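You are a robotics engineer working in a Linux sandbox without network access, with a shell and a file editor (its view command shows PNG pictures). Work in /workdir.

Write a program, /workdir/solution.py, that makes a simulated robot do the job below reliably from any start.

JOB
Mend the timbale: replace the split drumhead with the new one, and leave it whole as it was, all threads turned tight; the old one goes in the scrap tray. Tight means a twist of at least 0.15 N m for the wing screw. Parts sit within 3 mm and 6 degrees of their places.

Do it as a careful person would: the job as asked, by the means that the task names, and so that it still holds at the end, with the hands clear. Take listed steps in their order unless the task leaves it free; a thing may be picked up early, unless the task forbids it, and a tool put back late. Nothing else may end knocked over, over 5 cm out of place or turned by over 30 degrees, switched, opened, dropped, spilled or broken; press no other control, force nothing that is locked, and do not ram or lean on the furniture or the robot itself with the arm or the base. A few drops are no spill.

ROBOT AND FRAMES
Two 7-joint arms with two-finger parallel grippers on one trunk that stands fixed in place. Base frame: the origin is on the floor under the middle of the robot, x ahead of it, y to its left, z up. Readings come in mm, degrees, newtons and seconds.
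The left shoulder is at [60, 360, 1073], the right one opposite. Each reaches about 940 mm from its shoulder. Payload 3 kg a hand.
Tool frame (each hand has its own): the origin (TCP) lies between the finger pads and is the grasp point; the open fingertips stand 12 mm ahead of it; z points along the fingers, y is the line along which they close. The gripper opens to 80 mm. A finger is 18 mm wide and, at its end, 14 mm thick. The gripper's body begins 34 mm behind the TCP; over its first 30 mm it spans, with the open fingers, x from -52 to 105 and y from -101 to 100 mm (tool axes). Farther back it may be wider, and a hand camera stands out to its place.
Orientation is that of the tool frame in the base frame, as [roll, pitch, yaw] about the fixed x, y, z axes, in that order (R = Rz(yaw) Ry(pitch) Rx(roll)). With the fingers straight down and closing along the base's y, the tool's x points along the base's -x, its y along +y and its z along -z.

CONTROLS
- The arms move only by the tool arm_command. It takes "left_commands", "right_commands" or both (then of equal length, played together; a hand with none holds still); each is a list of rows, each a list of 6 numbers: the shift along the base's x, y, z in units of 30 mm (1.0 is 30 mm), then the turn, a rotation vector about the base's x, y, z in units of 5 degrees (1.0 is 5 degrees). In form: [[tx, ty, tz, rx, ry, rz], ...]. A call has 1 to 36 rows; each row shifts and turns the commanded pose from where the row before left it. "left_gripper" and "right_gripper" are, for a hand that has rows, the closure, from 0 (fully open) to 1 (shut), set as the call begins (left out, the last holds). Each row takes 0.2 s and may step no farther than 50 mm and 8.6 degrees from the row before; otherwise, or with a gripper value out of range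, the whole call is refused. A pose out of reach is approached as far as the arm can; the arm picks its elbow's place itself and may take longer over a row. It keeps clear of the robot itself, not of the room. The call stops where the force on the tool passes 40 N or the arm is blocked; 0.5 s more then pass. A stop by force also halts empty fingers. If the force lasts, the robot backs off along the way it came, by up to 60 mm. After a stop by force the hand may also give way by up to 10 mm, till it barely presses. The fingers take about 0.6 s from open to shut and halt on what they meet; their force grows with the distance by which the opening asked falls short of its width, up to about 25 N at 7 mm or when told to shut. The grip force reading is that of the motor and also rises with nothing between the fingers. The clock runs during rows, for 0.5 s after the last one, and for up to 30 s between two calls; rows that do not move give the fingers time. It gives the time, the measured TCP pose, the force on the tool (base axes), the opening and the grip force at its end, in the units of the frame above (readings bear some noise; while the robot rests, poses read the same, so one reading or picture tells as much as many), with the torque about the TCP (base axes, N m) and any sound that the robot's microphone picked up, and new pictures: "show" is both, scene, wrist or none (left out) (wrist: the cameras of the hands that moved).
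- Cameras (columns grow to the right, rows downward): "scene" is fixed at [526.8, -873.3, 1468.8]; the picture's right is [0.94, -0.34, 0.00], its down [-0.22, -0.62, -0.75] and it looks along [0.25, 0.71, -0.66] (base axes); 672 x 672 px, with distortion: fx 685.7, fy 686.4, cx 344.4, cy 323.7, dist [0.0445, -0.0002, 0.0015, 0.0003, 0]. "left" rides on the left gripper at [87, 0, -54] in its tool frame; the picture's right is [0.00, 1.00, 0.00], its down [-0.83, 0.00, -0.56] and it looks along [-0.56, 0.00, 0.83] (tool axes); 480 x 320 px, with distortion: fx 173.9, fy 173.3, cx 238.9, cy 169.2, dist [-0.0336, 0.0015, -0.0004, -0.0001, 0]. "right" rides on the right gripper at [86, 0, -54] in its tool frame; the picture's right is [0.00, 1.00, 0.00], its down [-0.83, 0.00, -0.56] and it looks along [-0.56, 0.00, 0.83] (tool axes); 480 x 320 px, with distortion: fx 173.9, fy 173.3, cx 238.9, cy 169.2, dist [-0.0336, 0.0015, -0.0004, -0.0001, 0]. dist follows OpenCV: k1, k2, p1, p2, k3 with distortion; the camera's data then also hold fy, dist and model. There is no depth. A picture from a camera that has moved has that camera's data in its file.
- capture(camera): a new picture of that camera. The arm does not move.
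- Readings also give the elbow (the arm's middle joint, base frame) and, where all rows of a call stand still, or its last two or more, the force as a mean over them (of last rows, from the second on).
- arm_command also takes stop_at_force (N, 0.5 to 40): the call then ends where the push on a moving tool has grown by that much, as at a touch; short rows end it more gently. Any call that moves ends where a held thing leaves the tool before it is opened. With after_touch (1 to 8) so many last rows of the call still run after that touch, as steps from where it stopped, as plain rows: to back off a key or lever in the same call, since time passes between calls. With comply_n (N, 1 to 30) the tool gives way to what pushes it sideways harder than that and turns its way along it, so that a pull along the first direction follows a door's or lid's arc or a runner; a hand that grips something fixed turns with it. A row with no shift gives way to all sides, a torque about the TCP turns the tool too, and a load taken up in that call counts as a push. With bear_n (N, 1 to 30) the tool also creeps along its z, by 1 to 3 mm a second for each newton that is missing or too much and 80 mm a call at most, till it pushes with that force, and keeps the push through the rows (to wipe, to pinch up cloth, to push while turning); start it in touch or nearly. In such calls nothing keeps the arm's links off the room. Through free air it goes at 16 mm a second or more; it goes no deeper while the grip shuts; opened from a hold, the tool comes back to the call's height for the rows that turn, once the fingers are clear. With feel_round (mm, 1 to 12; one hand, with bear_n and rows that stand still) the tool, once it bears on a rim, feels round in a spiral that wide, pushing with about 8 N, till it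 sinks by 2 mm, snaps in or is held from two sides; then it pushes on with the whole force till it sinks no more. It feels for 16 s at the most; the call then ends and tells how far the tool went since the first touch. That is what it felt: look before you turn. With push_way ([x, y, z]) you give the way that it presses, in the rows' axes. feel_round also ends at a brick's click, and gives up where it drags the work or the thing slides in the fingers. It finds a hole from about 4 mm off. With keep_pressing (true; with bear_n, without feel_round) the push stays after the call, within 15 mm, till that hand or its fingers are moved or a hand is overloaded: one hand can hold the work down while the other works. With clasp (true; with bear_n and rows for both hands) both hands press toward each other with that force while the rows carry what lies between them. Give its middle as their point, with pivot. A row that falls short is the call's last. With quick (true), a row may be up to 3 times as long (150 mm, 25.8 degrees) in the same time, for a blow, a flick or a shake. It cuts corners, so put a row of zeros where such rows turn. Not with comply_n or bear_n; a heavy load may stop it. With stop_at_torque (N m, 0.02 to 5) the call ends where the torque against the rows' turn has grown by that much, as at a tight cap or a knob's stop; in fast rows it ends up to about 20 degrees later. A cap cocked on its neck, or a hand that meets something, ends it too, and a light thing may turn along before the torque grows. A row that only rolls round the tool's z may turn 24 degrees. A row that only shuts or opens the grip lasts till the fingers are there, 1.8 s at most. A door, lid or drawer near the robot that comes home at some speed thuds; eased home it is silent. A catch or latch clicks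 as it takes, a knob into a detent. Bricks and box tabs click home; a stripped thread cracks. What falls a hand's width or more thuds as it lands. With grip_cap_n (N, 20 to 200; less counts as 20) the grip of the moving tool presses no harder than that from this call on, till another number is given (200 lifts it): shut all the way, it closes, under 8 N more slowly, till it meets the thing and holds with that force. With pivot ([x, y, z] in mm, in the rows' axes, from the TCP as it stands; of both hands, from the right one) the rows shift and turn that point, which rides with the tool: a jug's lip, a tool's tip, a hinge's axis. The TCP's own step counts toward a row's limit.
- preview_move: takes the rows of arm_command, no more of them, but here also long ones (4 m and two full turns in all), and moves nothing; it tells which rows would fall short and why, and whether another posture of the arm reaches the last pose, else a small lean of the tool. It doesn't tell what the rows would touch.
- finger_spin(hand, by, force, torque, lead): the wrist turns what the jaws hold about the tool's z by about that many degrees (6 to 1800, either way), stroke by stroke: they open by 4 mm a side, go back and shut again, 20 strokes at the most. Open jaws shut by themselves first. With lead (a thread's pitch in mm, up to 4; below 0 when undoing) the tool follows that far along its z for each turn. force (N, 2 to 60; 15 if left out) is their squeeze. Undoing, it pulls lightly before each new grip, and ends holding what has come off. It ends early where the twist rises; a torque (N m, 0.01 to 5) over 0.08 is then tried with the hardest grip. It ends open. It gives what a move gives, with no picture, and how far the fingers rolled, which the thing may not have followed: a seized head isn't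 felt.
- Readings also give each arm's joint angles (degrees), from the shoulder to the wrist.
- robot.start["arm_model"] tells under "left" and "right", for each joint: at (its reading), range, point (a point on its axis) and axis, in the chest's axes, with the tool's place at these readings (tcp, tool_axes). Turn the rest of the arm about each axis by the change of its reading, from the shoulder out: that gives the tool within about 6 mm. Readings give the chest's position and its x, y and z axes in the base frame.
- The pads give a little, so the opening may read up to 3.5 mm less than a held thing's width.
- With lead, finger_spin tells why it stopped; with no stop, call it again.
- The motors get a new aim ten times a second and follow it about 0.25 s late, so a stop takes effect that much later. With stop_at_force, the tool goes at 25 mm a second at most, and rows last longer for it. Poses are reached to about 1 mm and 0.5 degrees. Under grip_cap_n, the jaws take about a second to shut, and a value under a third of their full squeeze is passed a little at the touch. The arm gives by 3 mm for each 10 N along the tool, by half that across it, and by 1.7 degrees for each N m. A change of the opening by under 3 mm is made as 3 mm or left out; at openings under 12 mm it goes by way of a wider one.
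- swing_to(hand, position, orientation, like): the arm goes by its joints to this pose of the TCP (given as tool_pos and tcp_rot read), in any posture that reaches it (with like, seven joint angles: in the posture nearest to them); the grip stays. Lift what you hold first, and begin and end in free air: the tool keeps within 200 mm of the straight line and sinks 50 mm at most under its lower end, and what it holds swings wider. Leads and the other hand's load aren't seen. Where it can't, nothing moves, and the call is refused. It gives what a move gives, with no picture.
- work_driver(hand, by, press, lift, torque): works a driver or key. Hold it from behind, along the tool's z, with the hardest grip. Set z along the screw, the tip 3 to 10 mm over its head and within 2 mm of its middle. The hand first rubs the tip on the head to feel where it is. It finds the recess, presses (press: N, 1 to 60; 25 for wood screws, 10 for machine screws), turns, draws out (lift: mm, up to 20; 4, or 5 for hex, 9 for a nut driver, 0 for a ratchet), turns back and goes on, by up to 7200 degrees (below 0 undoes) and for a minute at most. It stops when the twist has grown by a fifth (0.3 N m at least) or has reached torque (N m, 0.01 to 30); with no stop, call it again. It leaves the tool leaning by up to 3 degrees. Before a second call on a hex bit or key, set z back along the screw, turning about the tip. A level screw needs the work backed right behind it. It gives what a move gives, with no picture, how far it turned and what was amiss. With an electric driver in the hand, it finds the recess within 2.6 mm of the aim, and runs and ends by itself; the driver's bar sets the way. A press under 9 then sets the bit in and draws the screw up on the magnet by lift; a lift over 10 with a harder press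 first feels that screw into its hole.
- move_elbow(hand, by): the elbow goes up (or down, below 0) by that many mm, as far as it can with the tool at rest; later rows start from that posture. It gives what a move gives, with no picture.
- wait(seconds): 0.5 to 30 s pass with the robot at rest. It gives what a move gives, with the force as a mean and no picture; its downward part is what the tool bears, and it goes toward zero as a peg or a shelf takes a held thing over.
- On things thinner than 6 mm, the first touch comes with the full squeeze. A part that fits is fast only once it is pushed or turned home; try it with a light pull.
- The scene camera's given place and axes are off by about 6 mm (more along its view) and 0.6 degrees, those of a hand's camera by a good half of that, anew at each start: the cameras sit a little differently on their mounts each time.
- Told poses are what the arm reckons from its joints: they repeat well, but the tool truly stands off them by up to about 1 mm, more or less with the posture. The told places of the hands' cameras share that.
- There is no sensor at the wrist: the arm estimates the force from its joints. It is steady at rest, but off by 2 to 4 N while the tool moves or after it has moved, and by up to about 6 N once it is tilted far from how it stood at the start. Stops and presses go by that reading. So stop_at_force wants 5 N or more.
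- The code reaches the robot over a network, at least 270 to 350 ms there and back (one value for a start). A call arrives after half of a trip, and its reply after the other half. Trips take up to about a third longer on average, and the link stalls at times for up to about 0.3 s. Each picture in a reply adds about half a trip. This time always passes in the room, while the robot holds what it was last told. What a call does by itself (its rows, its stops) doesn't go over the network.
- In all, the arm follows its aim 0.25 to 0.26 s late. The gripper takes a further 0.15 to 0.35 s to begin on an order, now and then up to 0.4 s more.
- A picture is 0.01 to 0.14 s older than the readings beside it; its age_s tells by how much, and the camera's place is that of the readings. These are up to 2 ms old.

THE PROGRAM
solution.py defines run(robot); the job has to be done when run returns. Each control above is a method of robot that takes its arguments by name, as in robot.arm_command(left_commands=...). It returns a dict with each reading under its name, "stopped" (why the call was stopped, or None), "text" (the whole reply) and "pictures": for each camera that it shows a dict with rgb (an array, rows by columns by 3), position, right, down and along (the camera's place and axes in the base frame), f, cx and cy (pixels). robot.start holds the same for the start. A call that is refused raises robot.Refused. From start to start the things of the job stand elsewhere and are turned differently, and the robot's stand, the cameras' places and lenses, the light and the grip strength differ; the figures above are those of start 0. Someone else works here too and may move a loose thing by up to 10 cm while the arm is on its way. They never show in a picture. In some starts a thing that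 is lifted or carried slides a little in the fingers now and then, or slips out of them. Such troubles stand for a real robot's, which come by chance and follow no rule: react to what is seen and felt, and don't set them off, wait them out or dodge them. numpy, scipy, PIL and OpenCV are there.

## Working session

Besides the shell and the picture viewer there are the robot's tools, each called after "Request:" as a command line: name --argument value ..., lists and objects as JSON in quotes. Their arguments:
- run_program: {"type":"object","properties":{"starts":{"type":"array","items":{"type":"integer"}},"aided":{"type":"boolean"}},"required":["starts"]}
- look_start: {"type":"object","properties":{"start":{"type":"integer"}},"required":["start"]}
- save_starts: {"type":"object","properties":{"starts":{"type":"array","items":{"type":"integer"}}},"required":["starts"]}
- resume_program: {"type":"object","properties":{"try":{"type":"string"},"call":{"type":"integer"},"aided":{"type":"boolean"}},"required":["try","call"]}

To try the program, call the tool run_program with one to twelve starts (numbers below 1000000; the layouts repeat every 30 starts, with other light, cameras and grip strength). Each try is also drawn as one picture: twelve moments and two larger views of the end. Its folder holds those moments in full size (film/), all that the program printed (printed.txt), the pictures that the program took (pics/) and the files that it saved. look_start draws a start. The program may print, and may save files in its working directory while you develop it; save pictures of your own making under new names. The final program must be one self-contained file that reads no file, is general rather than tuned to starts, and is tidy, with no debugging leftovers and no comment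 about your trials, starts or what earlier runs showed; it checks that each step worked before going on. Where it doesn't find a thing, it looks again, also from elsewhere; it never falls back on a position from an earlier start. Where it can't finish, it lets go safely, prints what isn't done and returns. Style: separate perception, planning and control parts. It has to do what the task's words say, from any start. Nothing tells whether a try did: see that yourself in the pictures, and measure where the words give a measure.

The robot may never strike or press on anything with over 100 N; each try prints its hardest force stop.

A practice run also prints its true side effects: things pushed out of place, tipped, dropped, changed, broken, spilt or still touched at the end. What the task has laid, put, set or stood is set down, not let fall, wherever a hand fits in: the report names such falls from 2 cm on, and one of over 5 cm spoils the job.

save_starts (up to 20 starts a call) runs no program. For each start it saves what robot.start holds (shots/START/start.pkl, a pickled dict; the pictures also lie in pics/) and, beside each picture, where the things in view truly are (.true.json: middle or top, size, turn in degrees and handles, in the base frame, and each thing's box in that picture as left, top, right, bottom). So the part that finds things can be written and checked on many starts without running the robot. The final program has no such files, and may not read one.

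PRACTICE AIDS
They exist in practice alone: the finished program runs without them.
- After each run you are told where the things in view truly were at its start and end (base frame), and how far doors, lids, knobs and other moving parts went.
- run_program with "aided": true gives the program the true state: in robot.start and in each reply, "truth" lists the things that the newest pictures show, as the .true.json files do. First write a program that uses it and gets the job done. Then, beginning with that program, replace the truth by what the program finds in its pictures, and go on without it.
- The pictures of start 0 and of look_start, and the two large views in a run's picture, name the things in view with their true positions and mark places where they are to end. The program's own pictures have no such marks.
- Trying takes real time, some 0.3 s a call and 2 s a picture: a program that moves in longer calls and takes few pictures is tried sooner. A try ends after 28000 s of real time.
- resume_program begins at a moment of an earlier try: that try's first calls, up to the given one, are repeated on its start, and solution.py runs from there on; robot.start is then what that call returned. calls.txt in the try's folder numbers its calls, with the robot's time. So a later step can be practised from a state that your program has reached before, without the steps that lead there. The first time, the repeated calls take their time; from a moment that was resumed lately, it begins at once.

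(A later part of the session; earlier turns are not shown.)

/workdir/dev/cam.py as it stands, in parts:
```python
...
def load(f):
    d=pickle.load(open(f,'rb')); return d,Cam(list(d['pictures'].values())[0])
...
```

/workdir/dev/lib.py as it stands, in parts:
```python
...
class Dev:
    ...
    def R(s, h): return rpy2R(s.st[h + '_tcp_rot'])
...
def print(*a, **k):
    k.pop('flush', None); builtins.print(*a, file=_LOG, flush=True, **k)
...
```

```bash
cd /workdir; cat dev/cam.py dev/view.py dev/p1.py; for f in e8 e9 e12 e13; do echo "=== $f"; cat dev/$f.py; done
```

```text
import numpy as np, pickle, cv2
class Cam:
    def __init__(s, p):
        s.p=np.array(p['position'],float); R=np.array([p['right'],p['down'],p['along']],float).T
        u,_,v=np.linalg.svd(R); s.R=u@v
        s.K=np.array([[p['f'],0,p['cx']],[0,p.get('fy',p['f']),p['cy']],[0,0,1.]]); s.d=np.array(p['dist'],float); s.rgb=p.get('rgb')
    def proj(s,X):
        X=np.atleast_2d(np.array(X,float)); Y=(X-s.p)@s.R
        return cv2.projectPoints(Y,np.zeros(3),np.zeros(3),s.K,s.d)[0].reshape(-1,2)
    def ray(s,uv):
        n=cv2.undistortPointsIter(np.array(uv,float).reshape(-1,1,2),s.K,s.d,None,None,(3,50,1e-9)).reshape(-1,2)
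        return np.c_[n,np.ones(len(n))]@s.R.T
    def onz(s,uv,z):
        r=s.ray(uv); return s.p+r*((z-s.p[2])/r[:,2])[:,None]
    def onplane(s,uv,p0,n):
        r=s.ray(uv); return s.p+r*(((np.array(p0)-s.p)@n)/(r@n))[:,None]
    def plane(s,o,ex,ey,w,h,res):
        u,v=np.meshgrid(np.arange(int(w/res))*res,np.arange(int(h/res))*res)
        X=np.array(o,float)+u[...,None]*np.array(ex,float)+v[...,None]*np.array(ey,float)
        m=s.proj(X.reshape(-1,3)).reshape(*u.shape,2).astype(np.float32)
        return cv2.remap(s.rgb,m[...,0],m[...,1],cv2.INTER_CUBIC)
def load(f):
    d=pickle.load(open(f,'rb')); return d,Cam(list(d['pictures'].values())[0])
def grid(im,res,step,o=(0,0),sg=(1,1)):
    im=im.copy()
    for k in range(0,int(im.shape[1]*res)+1,step):
        x=int(k/res); im[:,x:x+1]=(im[:,x:x+1]*.6+np.array([0,255,0])*.4); cv2.putText(im,str(o[0]+sg[0]*k),(x+2,12),0,.4,(255,0,0),1)
    for k in range(0,int(im.shape[0]*res)+1,step):
        y=int(k/res); im[y:y+1]=(im[y:y+1]*.6+np.array([0,255,0])*.4); cv2.putText(im,str(o[1]+sg[1]*k),(2,y-2),0,.4,(255,0,0),1)
    return im
import sys, pickle, numpy as np
from PIL import Image
# usage: view.py out scale cols file[:x0,y0,x1,y1] ...
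out, sc, cols = sys.argv[1], float(sys.argv[2]), int(sys.argv[3])
ims=[]
for a in sys.argv[4:]:
    f,*box=a.split(':')
    if f.endswith('.pkl'):
        im=Image.fromarray(list(pickle.load(open(f,'rb'))['pictures'].values())[0]['rgb'])
    else: im=Image.open(f).convert('RGB')
    if box: im=im.crop(tuple(map(int,box[0].split(','))))
    ims.append(im.resize((int(im.width*sc),int(im.height*sc)),Image.BICUBIC))
w=max(i.width for i in ims); h=max(i.height for i in ims)
rows=(len(ims)+cols-1)//cols
W=Image.new('RGB',(w*cols,h*rows))
for k,i in enumerate(ims): W.paste(i,((k%cols)*w,(k//cols)*h))
W.save(out)
import sys; sys.path.insert(0,'dev')
from cam import *
from scipy.spatial.transform import Rotation as Rot
from PIL import Image
tiles=[]
for f,h in (('runs/009_start1/look_left.pkl','left'),('runs/009_start5/drum_right0.pkl','right'),('runs/009_start8/look_right.pkl','right')):
    d,c=load(f); p=np.array(d[h+'_tool_pos']); R=Rot.from_euler('xyz',d[h+'_tcp_rot'],degrees=True).as_matrix()
    print(((c.p-p)@R).round(2), (R.T@c.R).round(3).tolist(), c.K.round(1).tolist(), d[h+'_opening'])
    for s,(x0,y0) in ((-1,(120,205)),(1,(295,205))):
        k=8; im=cv2.resize(c.rgb[y0:y0+66,x0:x0+66],None,fx=k,fy=k,interpolation=cv2.INTER_CUBIC)
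        B=np.array([[x,s*y,z] for x in (-9,9) for y in (40,50) for z in (-6,12)])
        uv=(c.proj(p+B@R.T)-[x0,y0]+.5)*k
        for i in range(8):
            for j in range(i):
                if bin(i^j).count('1')==1: cv2.line(im,tuple(uv[i].astype(int)),tuple(uv[j].astype(int)),(0,255,0),1)
        tiles.append(im)
Image.fromarray(np.vstack([np.hstack(tiles[0::2]),np.hstack(tiles[1::2])])).save('/tmp/a.png')
=== e8
def run(robot):
    d = Dev(robot)
    d.snap('left', 'a'); tr(d, 'drum hoop', 'split drumhead')
    y0 = d.thing('split drumhead')[0]['centre'][1]; y0 = min((-130, -80, -30, 20, 70), key=lambda v: abs(v - y0))
    P = np.array([650, y0 + 285 + 81, 800.])
    d.path('left', [(d.pos('left') + [0, 0, 20], down(0)), (P + [0, 0, 143], down(0)), (P + [0, 0, 30], down(0))], step=20)
    held(d, 'left', 'drum hoop', 'over'); tr(d, 'wing screw')
    d.move('left', P + [0, 0, -1], down(0), step=3, stop_at_force=6); short(d, 'left', 'down')
    held(d, 'left', 'drum hoop', 'downp')
    d.grip('left', 24); d.move('left', P + [0, 0, 60], down(0), step=10)
    d.move('left', [660, y0 + 285, 910], down(0), grip=0); d.snap('left', 'parked'); tr(d, 'drum hoop', 'wing screw')
    d.move('left', [690, y0, 945], down(0)); d.snap('left', 'bare'); tr(d, 'split drumhead', 'timbale shell')
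    d.move('left', [520, 400, 1050], down(0))
    # old head
    h = 'right'; hd = 88; u = U(hd)
    N = np.array(d.thing('split drumhead')[0]['centre'])
    A = np.array([N[0], N[1], 830.0]) - 84*u
    p, R = rimpose(A - [0, 0, 3], hd, 15, 6, 80, 0, 1)
    swing(d, h, p - 50*u + [0, 0, 90], R, SIDE_SEED)
    d.move(h, p - 20*u, R, grip=0); held(d, h, 'split drumhead', 'opre')
    d.move(h, p, R, step=4, stop_at_force=6); short(d, h, 'in')
    p1, R1 = rimpose(A + [0, 0, 10], hd, 15, 6, 80, 0, 1)
    d.move(h, p1, R1, step=4); held(d, h, 'split drumhead', 'oup')
    d.grip(h, 0); held(d, h, 'split drumhead', 'oshut')
    d.move(h, p1 + 4*u + [0, 0, 50], R1, step=8); held(d, h, 'split drumhead', 'olift')
    C = np.array([820, y0 - 325, 753.]); hd = 45; u = U(hd); b = 30
    F = C + 88*u; A = F - 168*math.cos(math.radians(b))*u + [0, 0, 168*math.sin(math.radians(b))]
    p, R = rimpose(A, hd, b, 4, 7, 0, 1)
    d.path(h, [(p + [0, 0, 90], side(hd, 20, 1)), (p + [0, 0, 20], R)], step=25, astep=4); held(d, h, 'split drumhead', 'oabove')
    d.move(h, p + [0, 0, 1], R, step=4, stop_at_force=6); held(d, h, 'split drumhead', 'otouch')
    A2 = C - 84*u + [0, 0, 25]
    p2, R2 = rimpose(A2, hd, 35, 4, 80, 0, 1)
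    d.cmd(h, [Z6]*3 + d.rows(d.pos(h), d.R(h), p2, R2, 6, 2), grip=0); held(d, h, 'split drumhead', 'olow'); short(d, h, 'low')
    d.move(h, p2 - 20*R2[:, 2], R2, step=5); d.move(h, p2 - 40*u + [0, 0, 100], R2); held(d, h, 'split drumhead', 'odone')
    swing_down(d, h, [690, y0, 960], 0); d.snap(h, 'shell'); tr(d, 'timbale shell')
    S = np.array(d.thing('timbale shell')[0]['centre'])
    d.move(h, HOME[h], down(0))
    # new head
    h = 'left'; hd = -85; u = U(hd); d.snap('scene', 's'); 
    N = np.array([825, y0 + 320, 784.]); a = 7.5
    A = np.array([N[0], N[1], 779.0]) - 84*u
    p, R = rimpose(A - [0, 0, 2], hd, 33, a, 80, 0, -1)
    swing(d, h, p - 30*u + [0, 0, 110], R, SIDE_SEED)
    d.move(h, p - 25*u + [0, 0, 2], R, grip=0.0); held(d, h, 'new drumhead', 'npre')
    d.move(h, p, R, step=6, stop_at_force=8); short(d, h, 'in')
    up = [rimpose(A + [0, 0, 3], hd, 33, a, 80, 0, -1), rimpose(arc(A, u, 6) - 4*u, hd, 18, a, 80, 0, -1)]
    d.path(h, up, step=5, astep=4); held(d, h, 'new drumhead', 'nup')
    d.grip(h, 0); held(d, h, 'new drumhead', 'nshut')
    d.move(h, d.pos(h) + [0, 0, 100], side(hd, 14, -1), step=15); held(d, h, 'new drumhead', 'nlift')
    depth = 96 - ((np.array(d.thing('new drumhead')[0]['centre']) - d.pos(h)) @ d.R(h))[2]; print('depth', depth)
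    hd = -90; u = U(hd); b = 14; cb, sb = math.cos(math.radians(b)), math.sin(math.radians(b))
    z = u*cb - [0, 0, sb]; n = u*sb + [0, 0, cb]
    M = np.array([S[0], S[1], 839 + 68*sb/cb]) + 8*u
    A = M - 84*z - 9*n
    p, R = rimpose(A, hd, b, depth, 7, 0, -1)
    d.path(h, [(p + [0, 0, 60], R), (p + [0, 0, 15], R)], step=25, astep=4); held(d, h, 'new drumhead', 'nabove')
    d.move(h, p + [0, 0, 1], R, step=3, stop_at_force=6); held(d, h, 'new drumhead', 'nhook')
    d.grip(h, 40); held(d, h, 'new drumhead', 'nopen')
    A2 = np.array([S[0], S[1], 838]) - 86*u
    p2, R2 = rimpose(A2, hd, 20, depth, 40, 0, -1)
    d.move(h, p2, R2, step=3, astep=2); held(d, h, 'new drumhead', 'nlow'); short(d, h, 'low')
    d.path(h, [(p2 - 3*u - [0, 0, 6], R2), (p2 - 25*u - [0, 0, 6], R2)], step=3); held(d, h, 'new drumhead', 'ndone')
    d.move(h, p2 - 40*u + [0, 0, 100], R2)
    swing_down(d, h, [690, y0, 960], 0); d.snap(h, 'seated'); tr(d, 'timbale shell', 'new drumhead')
=== e9
def run(robot):
    d = Dev(robot); y0 = -130; S = np.array([711, -129, 0.]); h = 'left'; depth = 3.0
    hd = -110; u = U(hd); b = 14; cb, sb = math.cos(math.radians(b)), math.sin(math.radians(b))
    z = u*cb - [0, 0, sb]; n = u*sb + [0, 0, cb]
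    M = np.array([S[0], S[1], 839 + 72*sb/cb - 4]) + 9*u
    A = M - 84*z - 9*n
    p, R = rimpose(A, hd, b, depth, 7, 0, -1)
    d.path(h, [(p + [0, 0, 60], R), (p + [0, 0, 15], R)], step=25, astep=4); held(d, h, 'new drumhead', 'nabove')
    d.move(h, p, R, step=4); held(d, h, 'new drumhead', 'nhook'); short(d, h, 'hook')
    d.move(h, p - 7*u, R, step=2); held(d, h, 'new drumhead', 'nback'); short(d, h, 'back'); tr(d, 'timbale shell')
    d.grip(h, 80); held(d, h, 'new drumhead', 'nopen')
    p2 = d.pos(h)
    d.path(h, [(p2 - 3*u - [0, 0, 3], R), (p2 - 15*u, R), (p2 - 30*u + [0, 0, 100], R)], step=6); held(d, h, 'new drumhead', 'ndone')
    swing_down(d, h, [690, y0, 960], 0); d.snap(h, 'seated'); tr(d, 'timbale shell', 'new drumhead')
    N = np.array(d.thing('new drumhead')[0]['centre']); SS = d.thing('timbale shell')[0]
    d.move(h, [N[0], N[1], 865], down(0), grip=1)
    d.move(h, [N[0], N[1], 845], down(0), step=1, stop_at_force=5); short(d, h, 'probe')
    d.path(h, [([N[0], N[1], 920], down(0)), ([660, y0 + 285, 910], down(0))], grip=0); d.snap(h, 'parked'); tr(d, 'drum hoop', 'wing screw')
    H = d.thing('drum hoop')[0]; c = np.array(H['centre'])
    P = np.array([c[0], c[1] + 81, 800.])
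    d.path(h, [(P + [0, 0, 60], down(0)), (P + [0, 0, 20], down(0))], grip=0.7); d.move(h, P, down(0), step=5)
    d.grip(h, 0); d.move(h, P + [0, 0, 30], down(0), step=4); d.move(h, P + [0, 0, 140], down(0), step=15); held(d, h, 'drum hoop', 'hup')
    H = d.thing('drum hoop')[0]; loc = (np.array(H['centre']) - d.pos(h)) @ d.R(h)
    R = Rz(SS['yaw'] - H['yaw']) @ Rx(-H['tilt']) @ down(0)
    T = np.array([N[0], N[1], 843.]) - R @ loc
    d.path(h, [(T + [0, 0, 85], R), (T + [0, 0, 20], R)], step=20); held(d, h, 'drum hoop', 'habove'); tr(d, 'wing screw')
    d.move(h, T + [0, 0, 4], R, step=2); held(d, h, 'drum hoop', 'hnear'); tr(d, 'wing screw')
    d.move(h, T, R, step=1); short(d, h, 'hdown'); held(d, h, 'drum hoop', 'hdown')
    d.grip(h, 24); d.move(h, T + [0, 0, 50], down(0), step=10); d.move(h, [690, y0, 945], down(0), grip=0)
    d.snap(h, 'hoopon'); tr(d, 'drum hoop', 'wing screw', 'new drumhead', 'timbale shell')
=== e12
def scr(d, h, L, tag):
    d.snap(h, tag); T = min(d.thing('wing screw'), key=lambda t: np.linalg.norm(np.array(t['centre'][:2]) - L[:2])); s = d.st
    print(f"<{tag}> p={s[h+'_tool_pos']} yaw={yaw_of(d,h):.0f} Fz={s[h+'_wrist_force'][2]} Tz={s[h+'_torque'][2]} o={s[h+'_opening']} | {T['centre'][:2]} {T['foot_top_z']} y{T['yaw']} t{T['tilt']}", str(s.get('stopped') or '')[:60], [l for l in d.txt.split('\n') if 'sound' in l.lower() or 'crack' in l])
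    return T
def run(robot):
    d = Dev(robot); h = 'left'; S = np.array([711, -129, 0.]); N = np.array([710, -130, 843.])
    c = np.array([651, 154, 800.]); yw = -8
    P = c + 81*U(90 + yw)
    d.path(h, [(d.pos(h) + [-30, 60, 30], down(0)), (P + [0, 0, 80], down(yw)), (P + [0, 0, 20], down(yw))], grip=0.7); d.move(h, P, down(yw), step=5)
    d.grip(h, 0); d.move(h, P + [0, 0, 30], down(yw), step=4); d.move(h, P + [0, 0, 140], down(yw), step=15); held(d, h, 'drum hoop', 'hup')
    H = d.thing('drum hoop')[0]; loc = (np.array(H['centre']) - d.pos(h)) @ d.R(h)
    R = Rz(-91 - H['yaw']) @ down(yw)
    T = N - R @ loc
    d.path(h, [(T + [0, 0, 85], R), (T + [0, 0, 20], R)], step=20)
    d.move(h, T, R, step=2); held(d, h, 'drum hoop', 'hdown')
    d.grip(h, 24); d.move(h, T + [0, 0, 50], R, step=10); d.move('left', HOME['left'], down(0))
    h = 'right'; swing_down(d, h, [690, -130, 945], 0); d.snap(h, 'hoopon'); tr(d, 'drum hoop', 'wing screw')
    for k, (sx, sy) in enumerate(((1, -1), (-1, -1))):
        L = S + Rz(-1) @ [70*sx, 70*sy, 0]
        goyaw(d, h, [L + [-20, 0, 940]], 60, grip=0)
        T = scr(d, h, L, f'{k}look'); y = (T['yaw'] + 25) % 180 - 25
        goyaw(d, h, [L + [0, 0, 905]], y, grip=0.55); d.move(h, L + [0, 0, 873], down(y), step=8); scr(d, h, L, f'{k}at')
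        d.grip(h, 0); scr(d, h, L, 'firm')
        d.cmd(h, roll_rows(-25 - y, 0, 12)); scr(d, h, L, 'firmturn')
        z = 873; done = False
        for i in range(20):
            e = (L + [0, 0, z] - d.pos(h))/30
            d.cmd(h, [[e[0]/4, e[1]/4, e[2]/4, 0, 0, 0]]*4 + roll_rows(155 - yaw_of(d, h)), 1 - 38/80)
            if T['foot_top_z'][1] > 872.5 and i < 14:
                d.cmd(h, [Z6]*5 + roll_rows(-180, -0.4), 1.0); T = scr(d, h, L, f'{k}s{i}')
            else:
                d.grip(h, 0); scr(d, h, L, f'{k}g{i}')
                for j in range(9):
                    d.cmd(h, roll_rows(-20, 0, 10)); T = scr(d, h, L, f'{k}s{i}.{j}')
                    if d.st[h + '_opening'] > (14 if k == 0 else 8): done = True; break
            z -= 0.4
            if done: break
        d.upd(robot.wait(seconds=1)); scr(d, h, L, 'wait')
        d.grip(h, 38); scr(d, h, L, 'open')
        d.move(h, d.pos(h) + [0, 0, 40])
    tr(d, 'drum hoop', 'timbale shell')
=== e13
def scr(d, h, L, tag):
    d.snap(h, 'x'); T = min(d.thing('wing screw'), key=lambda t: np.linalg.norm(np.array(t['centre'][:2]) - L[:2])); s = d.st
    print(f"<{tag}> t={s['time']:.0f} yaw={yaw_of(d,h):.0f} Fz={s[h+'_wrist_force'][2]} Tz={s[h+'_torque'][2]} o={s[h+'_opening']} | {T['centre'][:2]} {T['foot_top_z'][1]} y{T['yaw']}", str(s.get('stopped') or '')[27:50], [l for l in d.txt.split('\n') if 'sound' in l.lower() or 'crack' in l or 'hear' in l])
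    return T
def run(robot):
    d = Dev(robot); h = 'right'; y0 = d.thing('drum hoop')[0]['centre'][1]
    d.move('left', HOME['left'], down(0)); L = np.array([640, y0 - 70, 0.])
    swing_down(d, h, L + [0, 0, 960], 0)
    goyaw(d, h, [L + [0, 0, 905]], 90, grip=0.55); d.move(h, L + [0, 0, 868], down(90), step=8)
    def stroke(y_from, y_to, z, opening, dz=0):
        e = (L + [0, 0, z] - d.pos(h))/30
        d.cmd(h, [[e[0]/3, e[1]/3, e[2]/3, 0, 0, 0]]*3 + roll_rows(y_from - yaw_of(d, h)), 1 - 36/80)
        e = (L + [0, 0, z] - d.pos(h))/30
        d.cmd(h, [[e[0]/4, e[1]/4, e[2]/4, 0, 0, 0]]*4 + roll_rows(y_to - yaw_of(d, h), dz), 1 - opening/80)
    d.grip(h, 0); scr(d, h, L, 'first')
    d.cmd(h, roll_rows(65, 0, 6)); scr(d, h, L, 'loosened')
    for i in range(15):
        stroke(-25, 155, 868 + min(5, 0.4*i), 9)
        if i % 3 == 2 or i == 0: scr(d, h, L, f'u{i}')
    d.grip(h, 0); scr(d, h, L, 'gr'); d.cmd(h, [[0, 0, .04, 0, 0, 0]]*3); scr(d, h, L, 'pull'); d.cmd(h, [[0, 0, -.04, 0, 0, 0]]*3)
    for i in range(11):
        stroke(155, -25, 872 - 0.4*i, 9)
        if i % 3 == 1 or i == 0: scr(d, h, L, f'd{i}')
    d.grip(h, 0); scr(d, h, L, 'gr'); d.cmd(h, [[0, 0, .04, 0, 0, 0]]*3); scr(d, h, L, 'pull'); d.cmd(h, [[0, 0, -.04, 0, 0, 0]]*3)
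    tight = False
    for i in range(5):
        e = (L + [0, 0, 868] - d.pos(h))/30
        d.cmd(h, [[e[0]/3, e[1]/3, e[2]/3, 0, 0, 0]]*3 + roll_rows(155 - yaw_of(d, h)), 1 - 36/80)
        d.cmd(h, [Z6], 1.0, grip_cap_n=20); scr(d, h, L, f'g{i}')
        for j in range(6):
            d.cmd(h, roll_rows(-25 - yaw_of(d, h), 0, 6), stop_at_torque=0.3); scr(d, h, L, f't{i}.{j}')
            if d.st[h + '_opening'] > 7.5: tight = True
            if tight or yaw_of(d, h) < -20: break
        if tight: break
    d.upd(robot.wait(seconds=1)); scr(d, h, L, 'wait'); d.grip(h, 36); scr(d, h, L, 'open'); d.upd(robot.wait(seconds=1)); scr(d, h, L, 'wait')
    T = scr(d, h, L, 'again'); y = (T['yaw'] + 25) % 180 - 25
    if y < 20: y += 180
    d.cmd(h, roll_rows(y - yaw_of(d, h))); d.cmd(h, [Z6], 1.0, grip_cap_n=200); scr(d, h, L, 'hard')
    for j in range(4):
        d.cmd(h, roll_rows(-8, 0, 4)); scr(d, h, L, f'h{j}')
    d.grip(h, 36); scr(d, h, L, 'open'); print(d.txt); print(list(d.st))
    d.move(h, d.pos(h) + [0, 0, 40])
```

```bash
cd /workdir; ls runs/009_start1 runs/010_start1 runs/011_start0 runs/012_start0 runs/014_start0 runs/015_start0 runs/008_start0| tr '\n' ' '; cat dev/e6.py | head -40; python3 dev/view.py /tmp/a.png 1.4 2 runs/009_start1/look_left.pkl runs/009_start1/look_right.pkl runs/009_start1/drum_left0.pkl runs/009_start1/drum_left1.pkl runs/009_start1/drum_left2.pkl runs/009_start1/rack.pkl
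```

```text
runs/008_start0: calls.txt film film.png h2.pkl h3.pkl h4.pkl off-1-1.pkl off-11.pkl off1-1.pkl off11.pkl pics printed.txt s.pkl s1.pkl solution.py  runs/009_start1: calls.txt drum_left0.pkl drum_left1.pkl drum_left2.pkl drum_right0.pkl drum_right1.pkl drum_right2.pkl film film.png held0.pkl held1.pkl held2.pkl look_left.pkl look_right.pkl pics pre0.pkl pre1.pkl pre2.pkl printed.txt rack.pkl solution.py tray.pkl  runs/010_start1: back00.pkl back01.pkl back10.pkl back11.pkl back20.pkl back21.pkl calls.txt far00.pkl far01.pkl far10.pkl far11.pkl far20.pkl far21.pkl film film.png lift0.pkl lift1.pkl lift2.pkl log.txt look.pkl open0.pkl open1.pkl open2.pkl pics pre0.pkl pre1.pkl pre2.pkl pre3.pkl printed.txt shut0.pkl shut1.pkl shut2.pkl solution.py up0.pkl up1.pkl up2.pkl  runs/011_start0: a.pkl bare.pkl calls.txt downp.pkl film film.png log.txt nabove.pkl ndone.pkl nhook.pkl nlift.pkl nlow.pkl nopen.pkl npre.pkl nshut.pkl nup.pkl oabove.pkl odone.pkl olift.pkl olow.pkl opre.pkl oshut.pkl otouch.pkl oup.pkl over.pkl parked.pkl pics printed.txt s.pkl seated.pkl shell.pkl solution.py  runs/012_start0: calls.txt film film.png habove.pkl hdown.pkl hnear.pkl hoopon.pkl hup.pkl log.txt nabove.pkl nback.pkl ndone.pkl nhook.pkl nopen.pkl parked.pkl pics printed.txt seated.pkl solution.py  runs/014_start0: a0.pkl a1.pkl a10.pkl a11.pkl a12.pkl a13.pkl a2.pkl a3.pkl a4.pkl a5.pkl a6.pkl a7.pkl a8.pkl a9.pkl b0.pkl b1.pkl b10.pkl b11.pkl b12.pkl b13.pkl b2.pkl b3.pkl b4.pkl b5.pkl b6.pkl b7.pkl b8.pkl b9.pkl calls.txt film film.png log.txt p.pkl pics printed.txt solution.py  runs/015_start0: 0at.pkl 0g11.pkl 0g12.pkl 0g13.pkl 0g14.pkl 0g15.pkl 0look.pkl 0s0.pkl 0s1.pkl 0s10.pkl 0s11.0.pkl 0s11.1.pkl 0s11.2.pkl 0s11.3.pkl 0s11.4.pkl 0s11.5.pkl 0s11.6.pkl 0s11.7.pkl 0s11.8.pkl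 0s12.0.pkl 0s12.1.pkl 0s12.2.pkl 0s12.3.pkl 0s12.4.pkl 0s12.5.pkl 0s12.6.pkl 0s12.7.pkl 0s12.8.pkl 0s13.0.pkl 0s13.1.pkl 0s13.2.pkl 0s13.3.pkl 0s13.4.pkl 0s13.5.pkl 0s13.6.pkl 0s13.7.pkl 0s13.8.pkl 0s14.0.pkl 0s14.1.pkl 0s14.2.pkl 0s14.3.pkl 0s14.4.pkl 0s14.5.pkl 0s14.6.pkl 0s14.7.pkl 0s14.8.pkl 0s15.0.pkl 0s15.1.pkl 0s2.pkl 0s3.pkl 0s4.pkl 0s5.pkl 0s6.pkl 0s7.pkl 0s8.pkl 0s9.pkl 1at.pkl 1g14.pkl 1g15.pkl 1g16.pkl 1g17.pkl 1g18.pkl 1g19.pkl 1look.pkl 1s0.pkl 1s1.pkl 1s10.pkl 1s11.pkl 1s12.pkl 1s13.pkl 1s14.0.pkl 1s14.1.pkl 1s14.2.pkl 1s14.3.pkl 1s14.4.pkl 1s14.5.pkl 1s14.6.pkl 1s14.7.pkl 1s14.8.pkl 1s15.0.pkl 1s15.1.pkl 1s15.2.pkl 1s15.3.pkl 1s15.4.pkl 1s15.5.pkl 1s15.6.pkl 1s15.7.pkl 1s15.8.pkl 1s16.0.pkl 1s16.1.pkl 1s16.2.pkl 1s16.3.pkl 1s16.4.pkl 1s16.5.pkl 1s16.6.pkl 1s16.7.pkl 1s16.8.pkl 1s17.0.pkl 1s17.1.pkl 1s17.2.pkl 1s17.3.pkl 1s17.4.pkl 1s17.5.pkl 1s17.6.pkl 1s17.7.pkl 1s17.8.pkl 1s18.0.pkl 1s18.1.pkl 1s18.2.pkl 1s18.3.pkl 1s18.4.pkl 1s18.5.pkl 1s18.6.pkl 1s18.7.pkl 1s18.8.pkl 1s19.0.pkl 1s19.1.pkl 1s19.2.pkl 1s19.3.pkl 1s19.4.pkl 1s19.5.pkl 1s19.6.pkl 1s19.7.pkl 1s19.8.pkl 1s2.pkl 1s3.pkl 1s4.pkl 1s5.pkl 1s6.pkl 1s7.pkl 1s8.pkl 1s9.pkl calls.txt film film.png firm.pkl firmturn.pkl hdown.pkl hoopon.pkl hup.pkl log.txt open.pkl pics printed.txt solution.py wait.pkl def scoop_wps(A, hd, u, a, th):
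    wps = []
    for lift, t in ((0, th), (12, th - 5), (24, th - 11), (36, 28), (48, 21)):
        al = math.asin(lift/165)
        wps.append(rimpose(A + [0, 0, lift] + u*165*(1-math.cos(al)), hd, t, a, max(11, 30-lift*0.45), 0, -1))
    return wps
def run(robot):
    d = Dev(robot)
    y0 = d.thing('drum hoop')[0]['centre'][1]
    swing_down(d, 'left', [560, 270, 1080]); swing_down(d, 'right', [560, -270, 1080])
    d.snap('left', 'look_left'); d.snap('right', 'look_right')
    for h in ('right', 'left'):
        o = 'left' if h == 'right' else 'right'
        d.move(o, HOME[o], down(0))
        s = SG[h]
        for k, (dx, dy, yaw) in enumerate(((-20, 0, 0), (-15, 35*s, -80*s), (-30, -20*s, 60*s))):
            goyaw(d, h, [[710+dx, y0+dy, 945]], yaw); d.snap(h, f'drum_{h}{k}')
        goyaw(d, h, [[560, 270*s, 1080]], 0)
    d.move('right', [760, y0-325, 950], down(0)); d.snap('right', 'tray'); d.move('right', HOME['right'], down(0))
    d.move('left', [680, y0+290, 900], down(0)); d.snap('left', 'rack')
    hd = -78; u = np.array([math.cos(math.radians(hd)), math.sin(math.radians(hd)), 0]); a = 11; th = 45; g = 33
    N = np.array(d.thing('new drumhead')[0]['centre'])
    A = np.array([N[0], N[1], 779.0]) - 84*u
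    p, R = rimpose(A, hd, th, a, g, 1.5, -1)
    d.move('left', [680, y0+290, 980], down(0))
    swing(d, 'left', p - 40*R[:, 2] + [0, 0, 110], R, [-16, 60, 25, 70, 20, 50, -17])
    for cyc in range(3):
        d.move('left', p - 40*R[:, 2] + [0, 0, 10], R, grip=0.0)
        d.snap('left', f'pre{cyc}'); tr(d, 'new drumhead')
        N = np.array(d.thing('new drumhead')[0]['centre'])
        if abs(N[2] - 784) > 2: print('DROPPED'); break
        A = np.array([N[0], N[1], 779.0]) - 84*u
        p, R = rimpose(A, hd, th, a, g, 1.5, -1)
        d.move('left', p - 25*R[:, 2], R, grip=1-g/80)
        d.move('left', p, R, step=5, stop_at_force=8); short(d, 'left', 'in')
        d.grip('left', 0)
        wps = scoop_wps(A, hd, u, a, th)
        d.path('left', wps[1:], step=5, astep=2.5); short(d, 'left', 'scoop')
        p1, R1 = wps[-1]
        d.move('left', p1 + [0, 0, 70], side(hd, 10, -1), step=10, astep=3); short(d, 'left', 'up')
```

View /tmp/a.png

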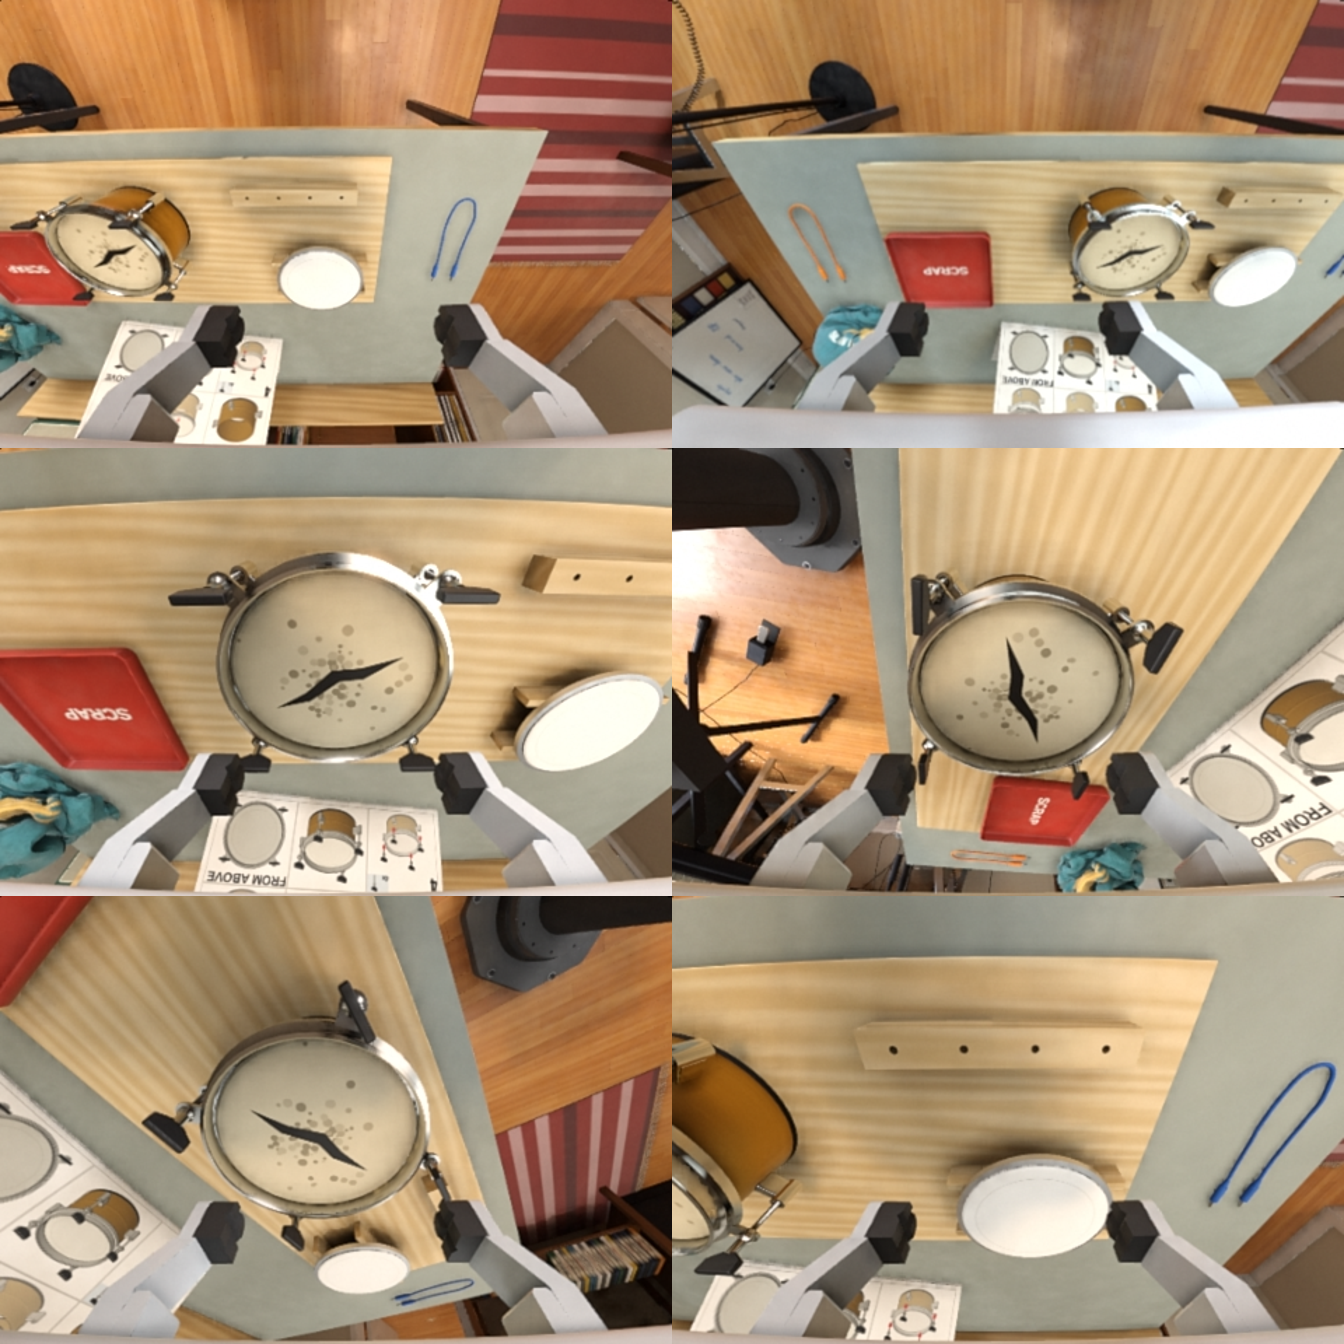

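```bash
cd /workdir; python3 dev/view.py /tmp/a.png 2.2 2 runs/011_start0/shell.pkl:90,20,390,260 runs/012_start0/seated.pkl:90,20,390,260 runs/012_start0/parked.pkl:90,20,390,260 runs/012_start0/hoopon.pkl:90,20,390,260 runs/015_start0/0look.pkl:90,20,390,260 runs/012_start0/hup.pkl:20,60,320,300
```

```text
(no output)
```

View /tmp/a.png

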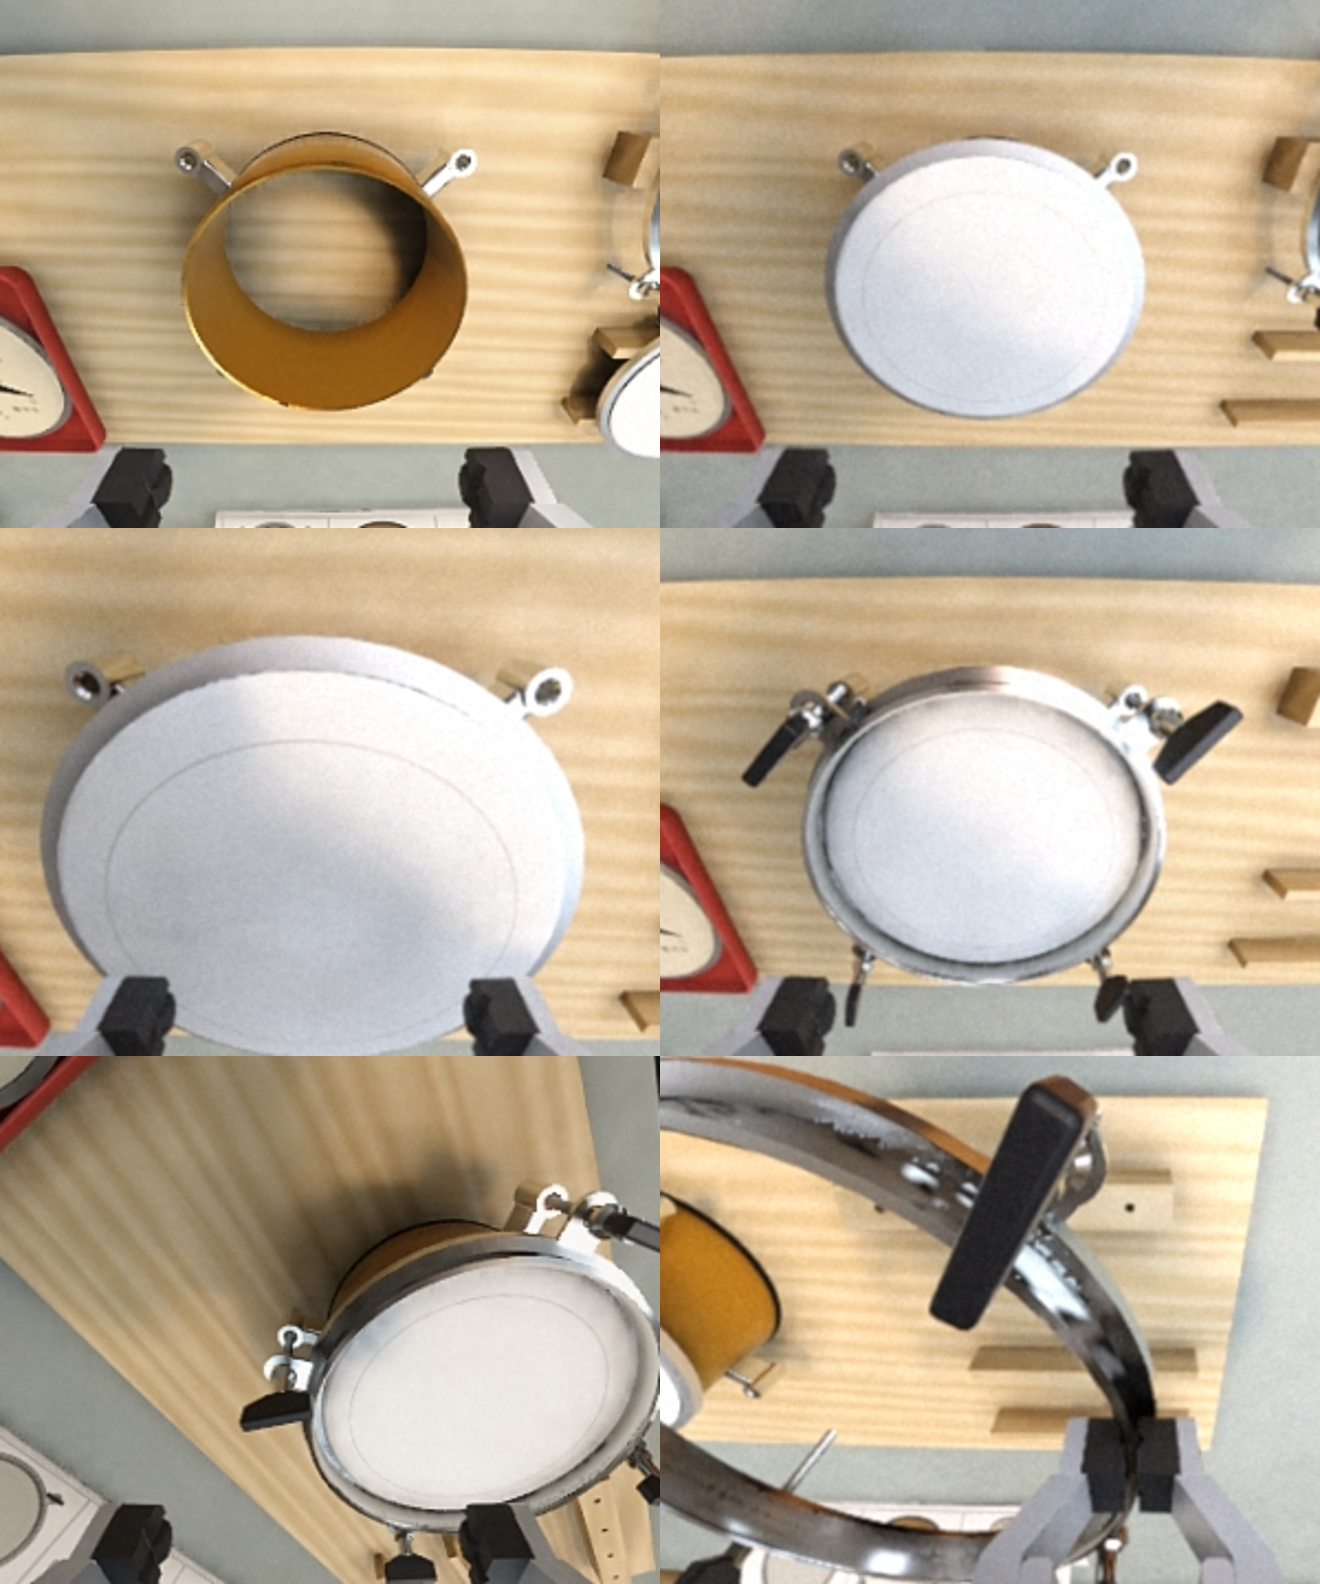

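```bash
mkdir -p /workdir/src; cd /workdir; cat > src/00_head.py <<'EOF'
"""Replace a timbale's split drumhead with a two-armed robot.

Lengths are in mm, angles in degrees, and poses in the robot's base frame unless stated otherwise.
The file has five parts: geometry, perception, planning, control, and the job itself.
"""
import itertools
import math

import cv2
import numpy as np
from scipy import ndimage, signal
from scipy.spatial.transform import Rotation

EOF
cat > src/10_geometry.py <<'EOF'

# ======================================================================================== geometry

UP = np.array([0.0, 0.0, 1.0])


def turn(vector):
    """Rotation matrix of a rotation vector given in degrees."""
    return Rotation.from_rotvec(np.radians(vector)).as_matrix()


def turn_vector(matrix):
    return np.degrees(Rotation.from_matrix(matrix).as_rotvec())


def orthonormal(matrix):
    u, _, v = np.linalg.svd(np.array(matrix, float))
    return u @ v


def heading(angle):
    """Level unit vector at an angle from the x axis."""
    return np.array([math.cos(math.radians(angle)), math.sin(math.radians(angle)), 0.0])


def bearing(vector):
    return math.degrees(math.atan2(vector[1], vector[0]))


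def wrap(angle, period=360.0, middle=0.0):
    """The angle's equivalent within half a period of the middle."""
    return (angle - middle + period / 2) % period - period / 2 + middle


def gap(a, b):
    """Level distance between two points."""
    return math.hypot(a[0] - b[0], a[1] - b[1])


def at_height(point, z):
    return np.array([point[0], point[1], z], float)


def unit(vectors):
    return vectors / np.maximum(np.linalg.norm(vectors, axis=-1, keepdims=True), 1e-9)


class Pose:
    """A rigid frame: its origin p and its axes, the columns of R."""

    def __init__(self, p, R=np.eye(3)):
        self.p, self.R = np.array(p, float), np.array(R, float)

    @classmethod
    def level(cls, p, yaw=0.0):
        return cls(p, turn(yaw * UP))

    def __matmul__(self, other):
        return Pose(self.out(other.p), self.R @ other.R)

    def __add__(self, shift):
        return Pose(self.p + shift, self.R)

    def inverse(self):
        return Pose(-self.p @ self.R, self.R.T)

    def out(self, points):
        """Points of this frame in the outer frame."""
        return np.asarray(points) @ self.R.T + self.p

    def into(self, points):
        return (np.asarray(points) - self.p) @ self.R

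    def nudged(self, step):
        """Shifted by step[:3] and turned by step[3:], both along its own axes."""
        return self @ Pose(step[:3], turn(step[3:]))

    @property
    def yaw(self):
        return bearing(self.R[:, 0])

    @property
    def tilt(self):
        return math.degrees(math.acos(min(1.0, abs(self.R[2, 2]))))

EOF
cat > src/20_view.py <<'EOF'

# ====================================================================================== perception

class View:
    """One picture of a hand camera, with the camera's pose and the pixels its own hand hides."""

    def __init__(self, picture, tool, opening, mount):
        told = Pose(picture["position"], orthonormal(np.transpose([picture[k] for k in ("right", "down", "along")])))
        self.tool, self.opening = tool, opening
        self.camera = tool @ mount @ tool.inverse() @ told
        self.focal = np.array([picture["f"], picture.get("fy", picture["f"])], float)
        self.centre = np.array([picture["cx"], picture["cy"]], float)
        self.lens = np.array(picture.get("dist", np.zeros(5)), float)
        rgb = np.asarray(picture["rgb"], np.float32)[..., :3] / 255
        self.lab = cv2.GaussianBlur(cv2.cvtColor(rgb, cv2.COLOR_RGB2Lab), (0, 0), 0.6)
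        self.clear = self._clear_pixels()

    def project(self, points):
        local = self.camera.into(points)
        depth = np.maximum(local[..., 2], 1e-3)
        x, y = np.clip(local[..., 0] / depth, -2.5, 2.5), np.clip(local[..., 1] / depth, -2.5, 2.5)
        k1, k2, p1, p2, k3 = self.lens
        r2 = x * x + y * y
        radial = 1 + r2 * (k1 + r2 * (k2 + r2 * k3))
        u = x * radial + 2 * p1 * x * y + p2 * (r2 + 2 * x * x)
        v = y * radial + 2 * p2 * x * y + p1 * (r2 + 2 * y * y)
        return np.stack([u, v], -1) * self.focal + self.centre

    def sample(self, pixels):
        """Lab colours at these pixels."""
        return self._look_up(self.lab, pixels, cv2.INTER_CUBIC, cv2.BORDER_REPLICATE)

    def shows(self, pixels):
        return self._look_up(self.clear, pixels, cv2.INTER_NEAREST, cv2.BORDER_CONSTANT)[..., 0] > 0

    @staticmethod
    def _look_up(image, pixels, interpolation, border):
        grid = np.asarray(pixels, np.float32)
        flat = grid.reshape(-1, grid.shape[-2], 2)
        return cv2.remap(image, flat, None, interpolation, borderMode=border).reshape(*grid.shape[:-1], -1)

    def _clear_pixels(self):
        clear = np.zeros(self.lab.shape[:2], np.uint8)
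        clear[2:int(self.project(self.tool.out(BODY_EDGE))[1]) - 4, 2:-2] = 1
        for side in (-1, 1):
            corners = [(x, side * (self.opening / 2 + y), z) for x in (-11, 11) for y, z in FINGER_SECTION]
            cv2.fillConvexPoly(clear, cv2.convexHull(self.project(self.tool.out(corners)).astype(np.int32)), 0)
        return clear

EOF
cat > dev/off.py <<'EOF'
import pickle, glob, sys, os, time
import numpy as np
from PIL import Image
src = ''.join(open(f).read() for f in sorted(glob.glob('/workdir/src/*.py')))
exec(compile(src, 'src', 'exec'), globals())
def rd(f): return pickle.load(open(f, 'rb'))
def tool_of(d, h): return Pose(d[h+'_tool_pos'], Rotation.from_euler('xyz', d[h+'_tcp_rot'], degrees=True).as_matrix())
def mkview(f, mounts=None, h=None):
    d = rd(f); h = h or list(d['pictures'])[0]
    v = View(d['pictures'][h], tool_of(d, h), d[h+'_opening'], (mounts or {}).get(h, Pose([0,0,0]))); v.rgb = d['pictures'][h]['rgb']; v.d = d; v.h = h
    return v
def truth(v, name): return [t for t in v.d.get('truth', []) if t['name'] == name]
def tile(v, pts, k=4, box=None, margin=12, size=None, extra=None):
    uv = v.project(pts) if len(pts) and np.shape(pts)[-1] == 3 else np.array(pts)
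    if box is None:
        lo = np.maximum(0, uv.min(0) - margin).astype(int); hi = np.minimum([480, 320], uv.max(0) + margin).astype(int)
        if size: c = (lo + hi)//2; lo = np.clip(c - size//2, 0, [480 - size, 320 - size]); hi = lo + size
    else: lo, hi = np.array(box[:2]), np.array(box[2:])
    im = cv2.resize(v.rgb[lo[1]:hi[1], lo[0]:hi[0]], None, fx=k, fy=k, interpolation=cv2.INTER_CUBIC)
    for P, col in ((uv, (0, 255, 0)), (extra, (255, 0, 255))):
        if P is None: continue
        if np.shape(P)[-1] == 3: P = v.project(P)
        for u in (P - lo + .5)*k:
            if np.all(np.abs(u) < 5000): cv2.circle(im, (int(u[0]), int(u[1])), 1, col, -1)
    return im
def sheet(tiles, cols, out='/tmp/a.png'):
    w = max(t.shape[1] for t in tiles); h = max(t.shape[0] for t in tiles); W = np.zeros((h*((len(tiles)+cols-1)//cols), w*cols, 3), np.uint8)
    for i, t in enumerate(tiles): W[i//cols*h:i//cols*h+t.shape[0], i%cols*w:i%cols*w+t.shape[1]] = t
    Image.fromarray(W).save(out)
np.set_printoptions(precision=2, suppress=True, linewidth=200)
EOF
cat > src/15_parts.py <<'EOF'
BODY_EDGE = np.array([52.0, 0.0, -36.0])
FINGER_SECTION = [(-1, 13), (16, 13), (-1, -12), (50, -34), (20, -40)]
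EOF
cat > dev/p2.py <<'EOF'
exec(open('dev/off.py').read())
T=[]
for f in ('runs/009_start1/look_left.pkl','runs/012_start0/hup.pkl','runs/015_start0/0at.pkl','runs/010_start1/pre0.pkl'):
    v=mkview(f); im=v.rgb.copy(); c,_=cv2.findContours(v.clear,cv2.RETR_LIST,cv2.CHAIN_APPROX_NONE); cv2.drawContours(im,c,-1,(0,255,0),1); T.append(cv2.resize(im,None,fx=1.3,fy=1.3))
sheet(T,2)
d=rd('runs/009_start1/look_left.pkl'); print({k:(v if k!='rgb' else v.shape) for k,v in d['pictures']['left'].items()}); print(d['truth'])
EOF
python3 dev/p2.py | cut -c1-2500
```

```text
{'position': array([ 473.7,  269.6, 1133.9]), 'right': array([ 0.,  1., -0.]), 'down': array([ 0.83, -0.  ,  0.56]), 'along': array([ 0.56, -0.  , -0.83]), 'f': 173.9, 'cx': 238.9, 'cy': 169.2, 'fy': 173.3, 'dist': array([-0.03,  0.  , -0.  , -0.  ,  0.  ]), 'model': 'radial', 'age_s': 0.108, 'rgb': (320, 480, 3)}
[{'name': 'new drumhead', 'centre': [825.0, 240.0, 784.0], 'size': [168.0, 168.0, 11.0], 'yaw': -90.0, 'tilt': 0, 'foot_top_z': [779.0, 790.0]}, {'name': 'drum hoop', 'centre': [710.0, -80.0, 843.0], 'size': [176.0, 176.0, 22.0], 'yaw': -90.0, 'tilt': 0, 'foot_top_z': [832.0, 854.0]}, {'name': 'wing screw', 'centre': [780.0, -150.0, 834.0], 'size': [30.0, 12.0, 75.0], 'yaw': -90.0, 'tilt': 0, 'foot_top_z': [797.0, 872.0]}, {'name': 'wing screw', 'centre': [780.0, -10.0, 834.0], 'size': [30.0, 12.0, 75.0], 'yaw': -90.0, 'tilt': 0, 'foot_top_z': [797.0, 872.0]}, {'name': 'wing screw', 'centre': [640.0, -10.0, 835.0], 'size': [30.0, 12.0, 75.0], 'yaw': -90.0, 'tilt': 0, 'foot_top_z': [797.0, 872.0]}, {'name': 'wing screw', 'centre': [640.0, -150.0, 835.0], 'size': [30.0, 12.0, 75.0], 'yaw': -90.0, 'tilt': 0, 'foot_top_z': [797.0, 872.0]}, {'name': 'split drumhead', 'centre': [710.0, -80.0, 836.0], 'size':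 [168.0, 168.0, 11.0], 'yaw': -90.0, 'tilt': 0, 'foot_top_z': [830.0, 841.0]}, {'name': 'scrap tray', 'top': [820.0, -405.0, 753.0], 'size': [192.0, 192.0], 'yaw': -90.0}, {'name': 'timbale shell', 'centre': [710.0, -80.0, 794.0], 'size': [153.0, 153.0, 90.0], 'yaw': -90.0, 'tilt': 0, 'foot_top_z': [749.0, 839.0]}, {'name': 'scrap tray', 'centre': [820.0, -405.0, 760.0], 'size': [200.0, 200.0, 22.0], 'yaw': -90.0, 'tilt': 0, 'foot_top_z': [749.0, 771.0]}, {'name': 'drum board', 'centre': [760.0, -80.0, 759.0], 'size': [880.0, 340.0, 39.0], 'yaw': -90.0, 'tilt': 0, 'foot_top_z': [740.0, 779.0]}, {'name': 'blue synth lead', 'centre': [736.0, 505.0, 742.0], 'corners': [[815.0, 484.0, 745.0], [815.0, 526.0, 745.0], [670.0, 517.0, 742.0], [671.0, 493.0, 742.0]], 'top_z': 745.0}]
```

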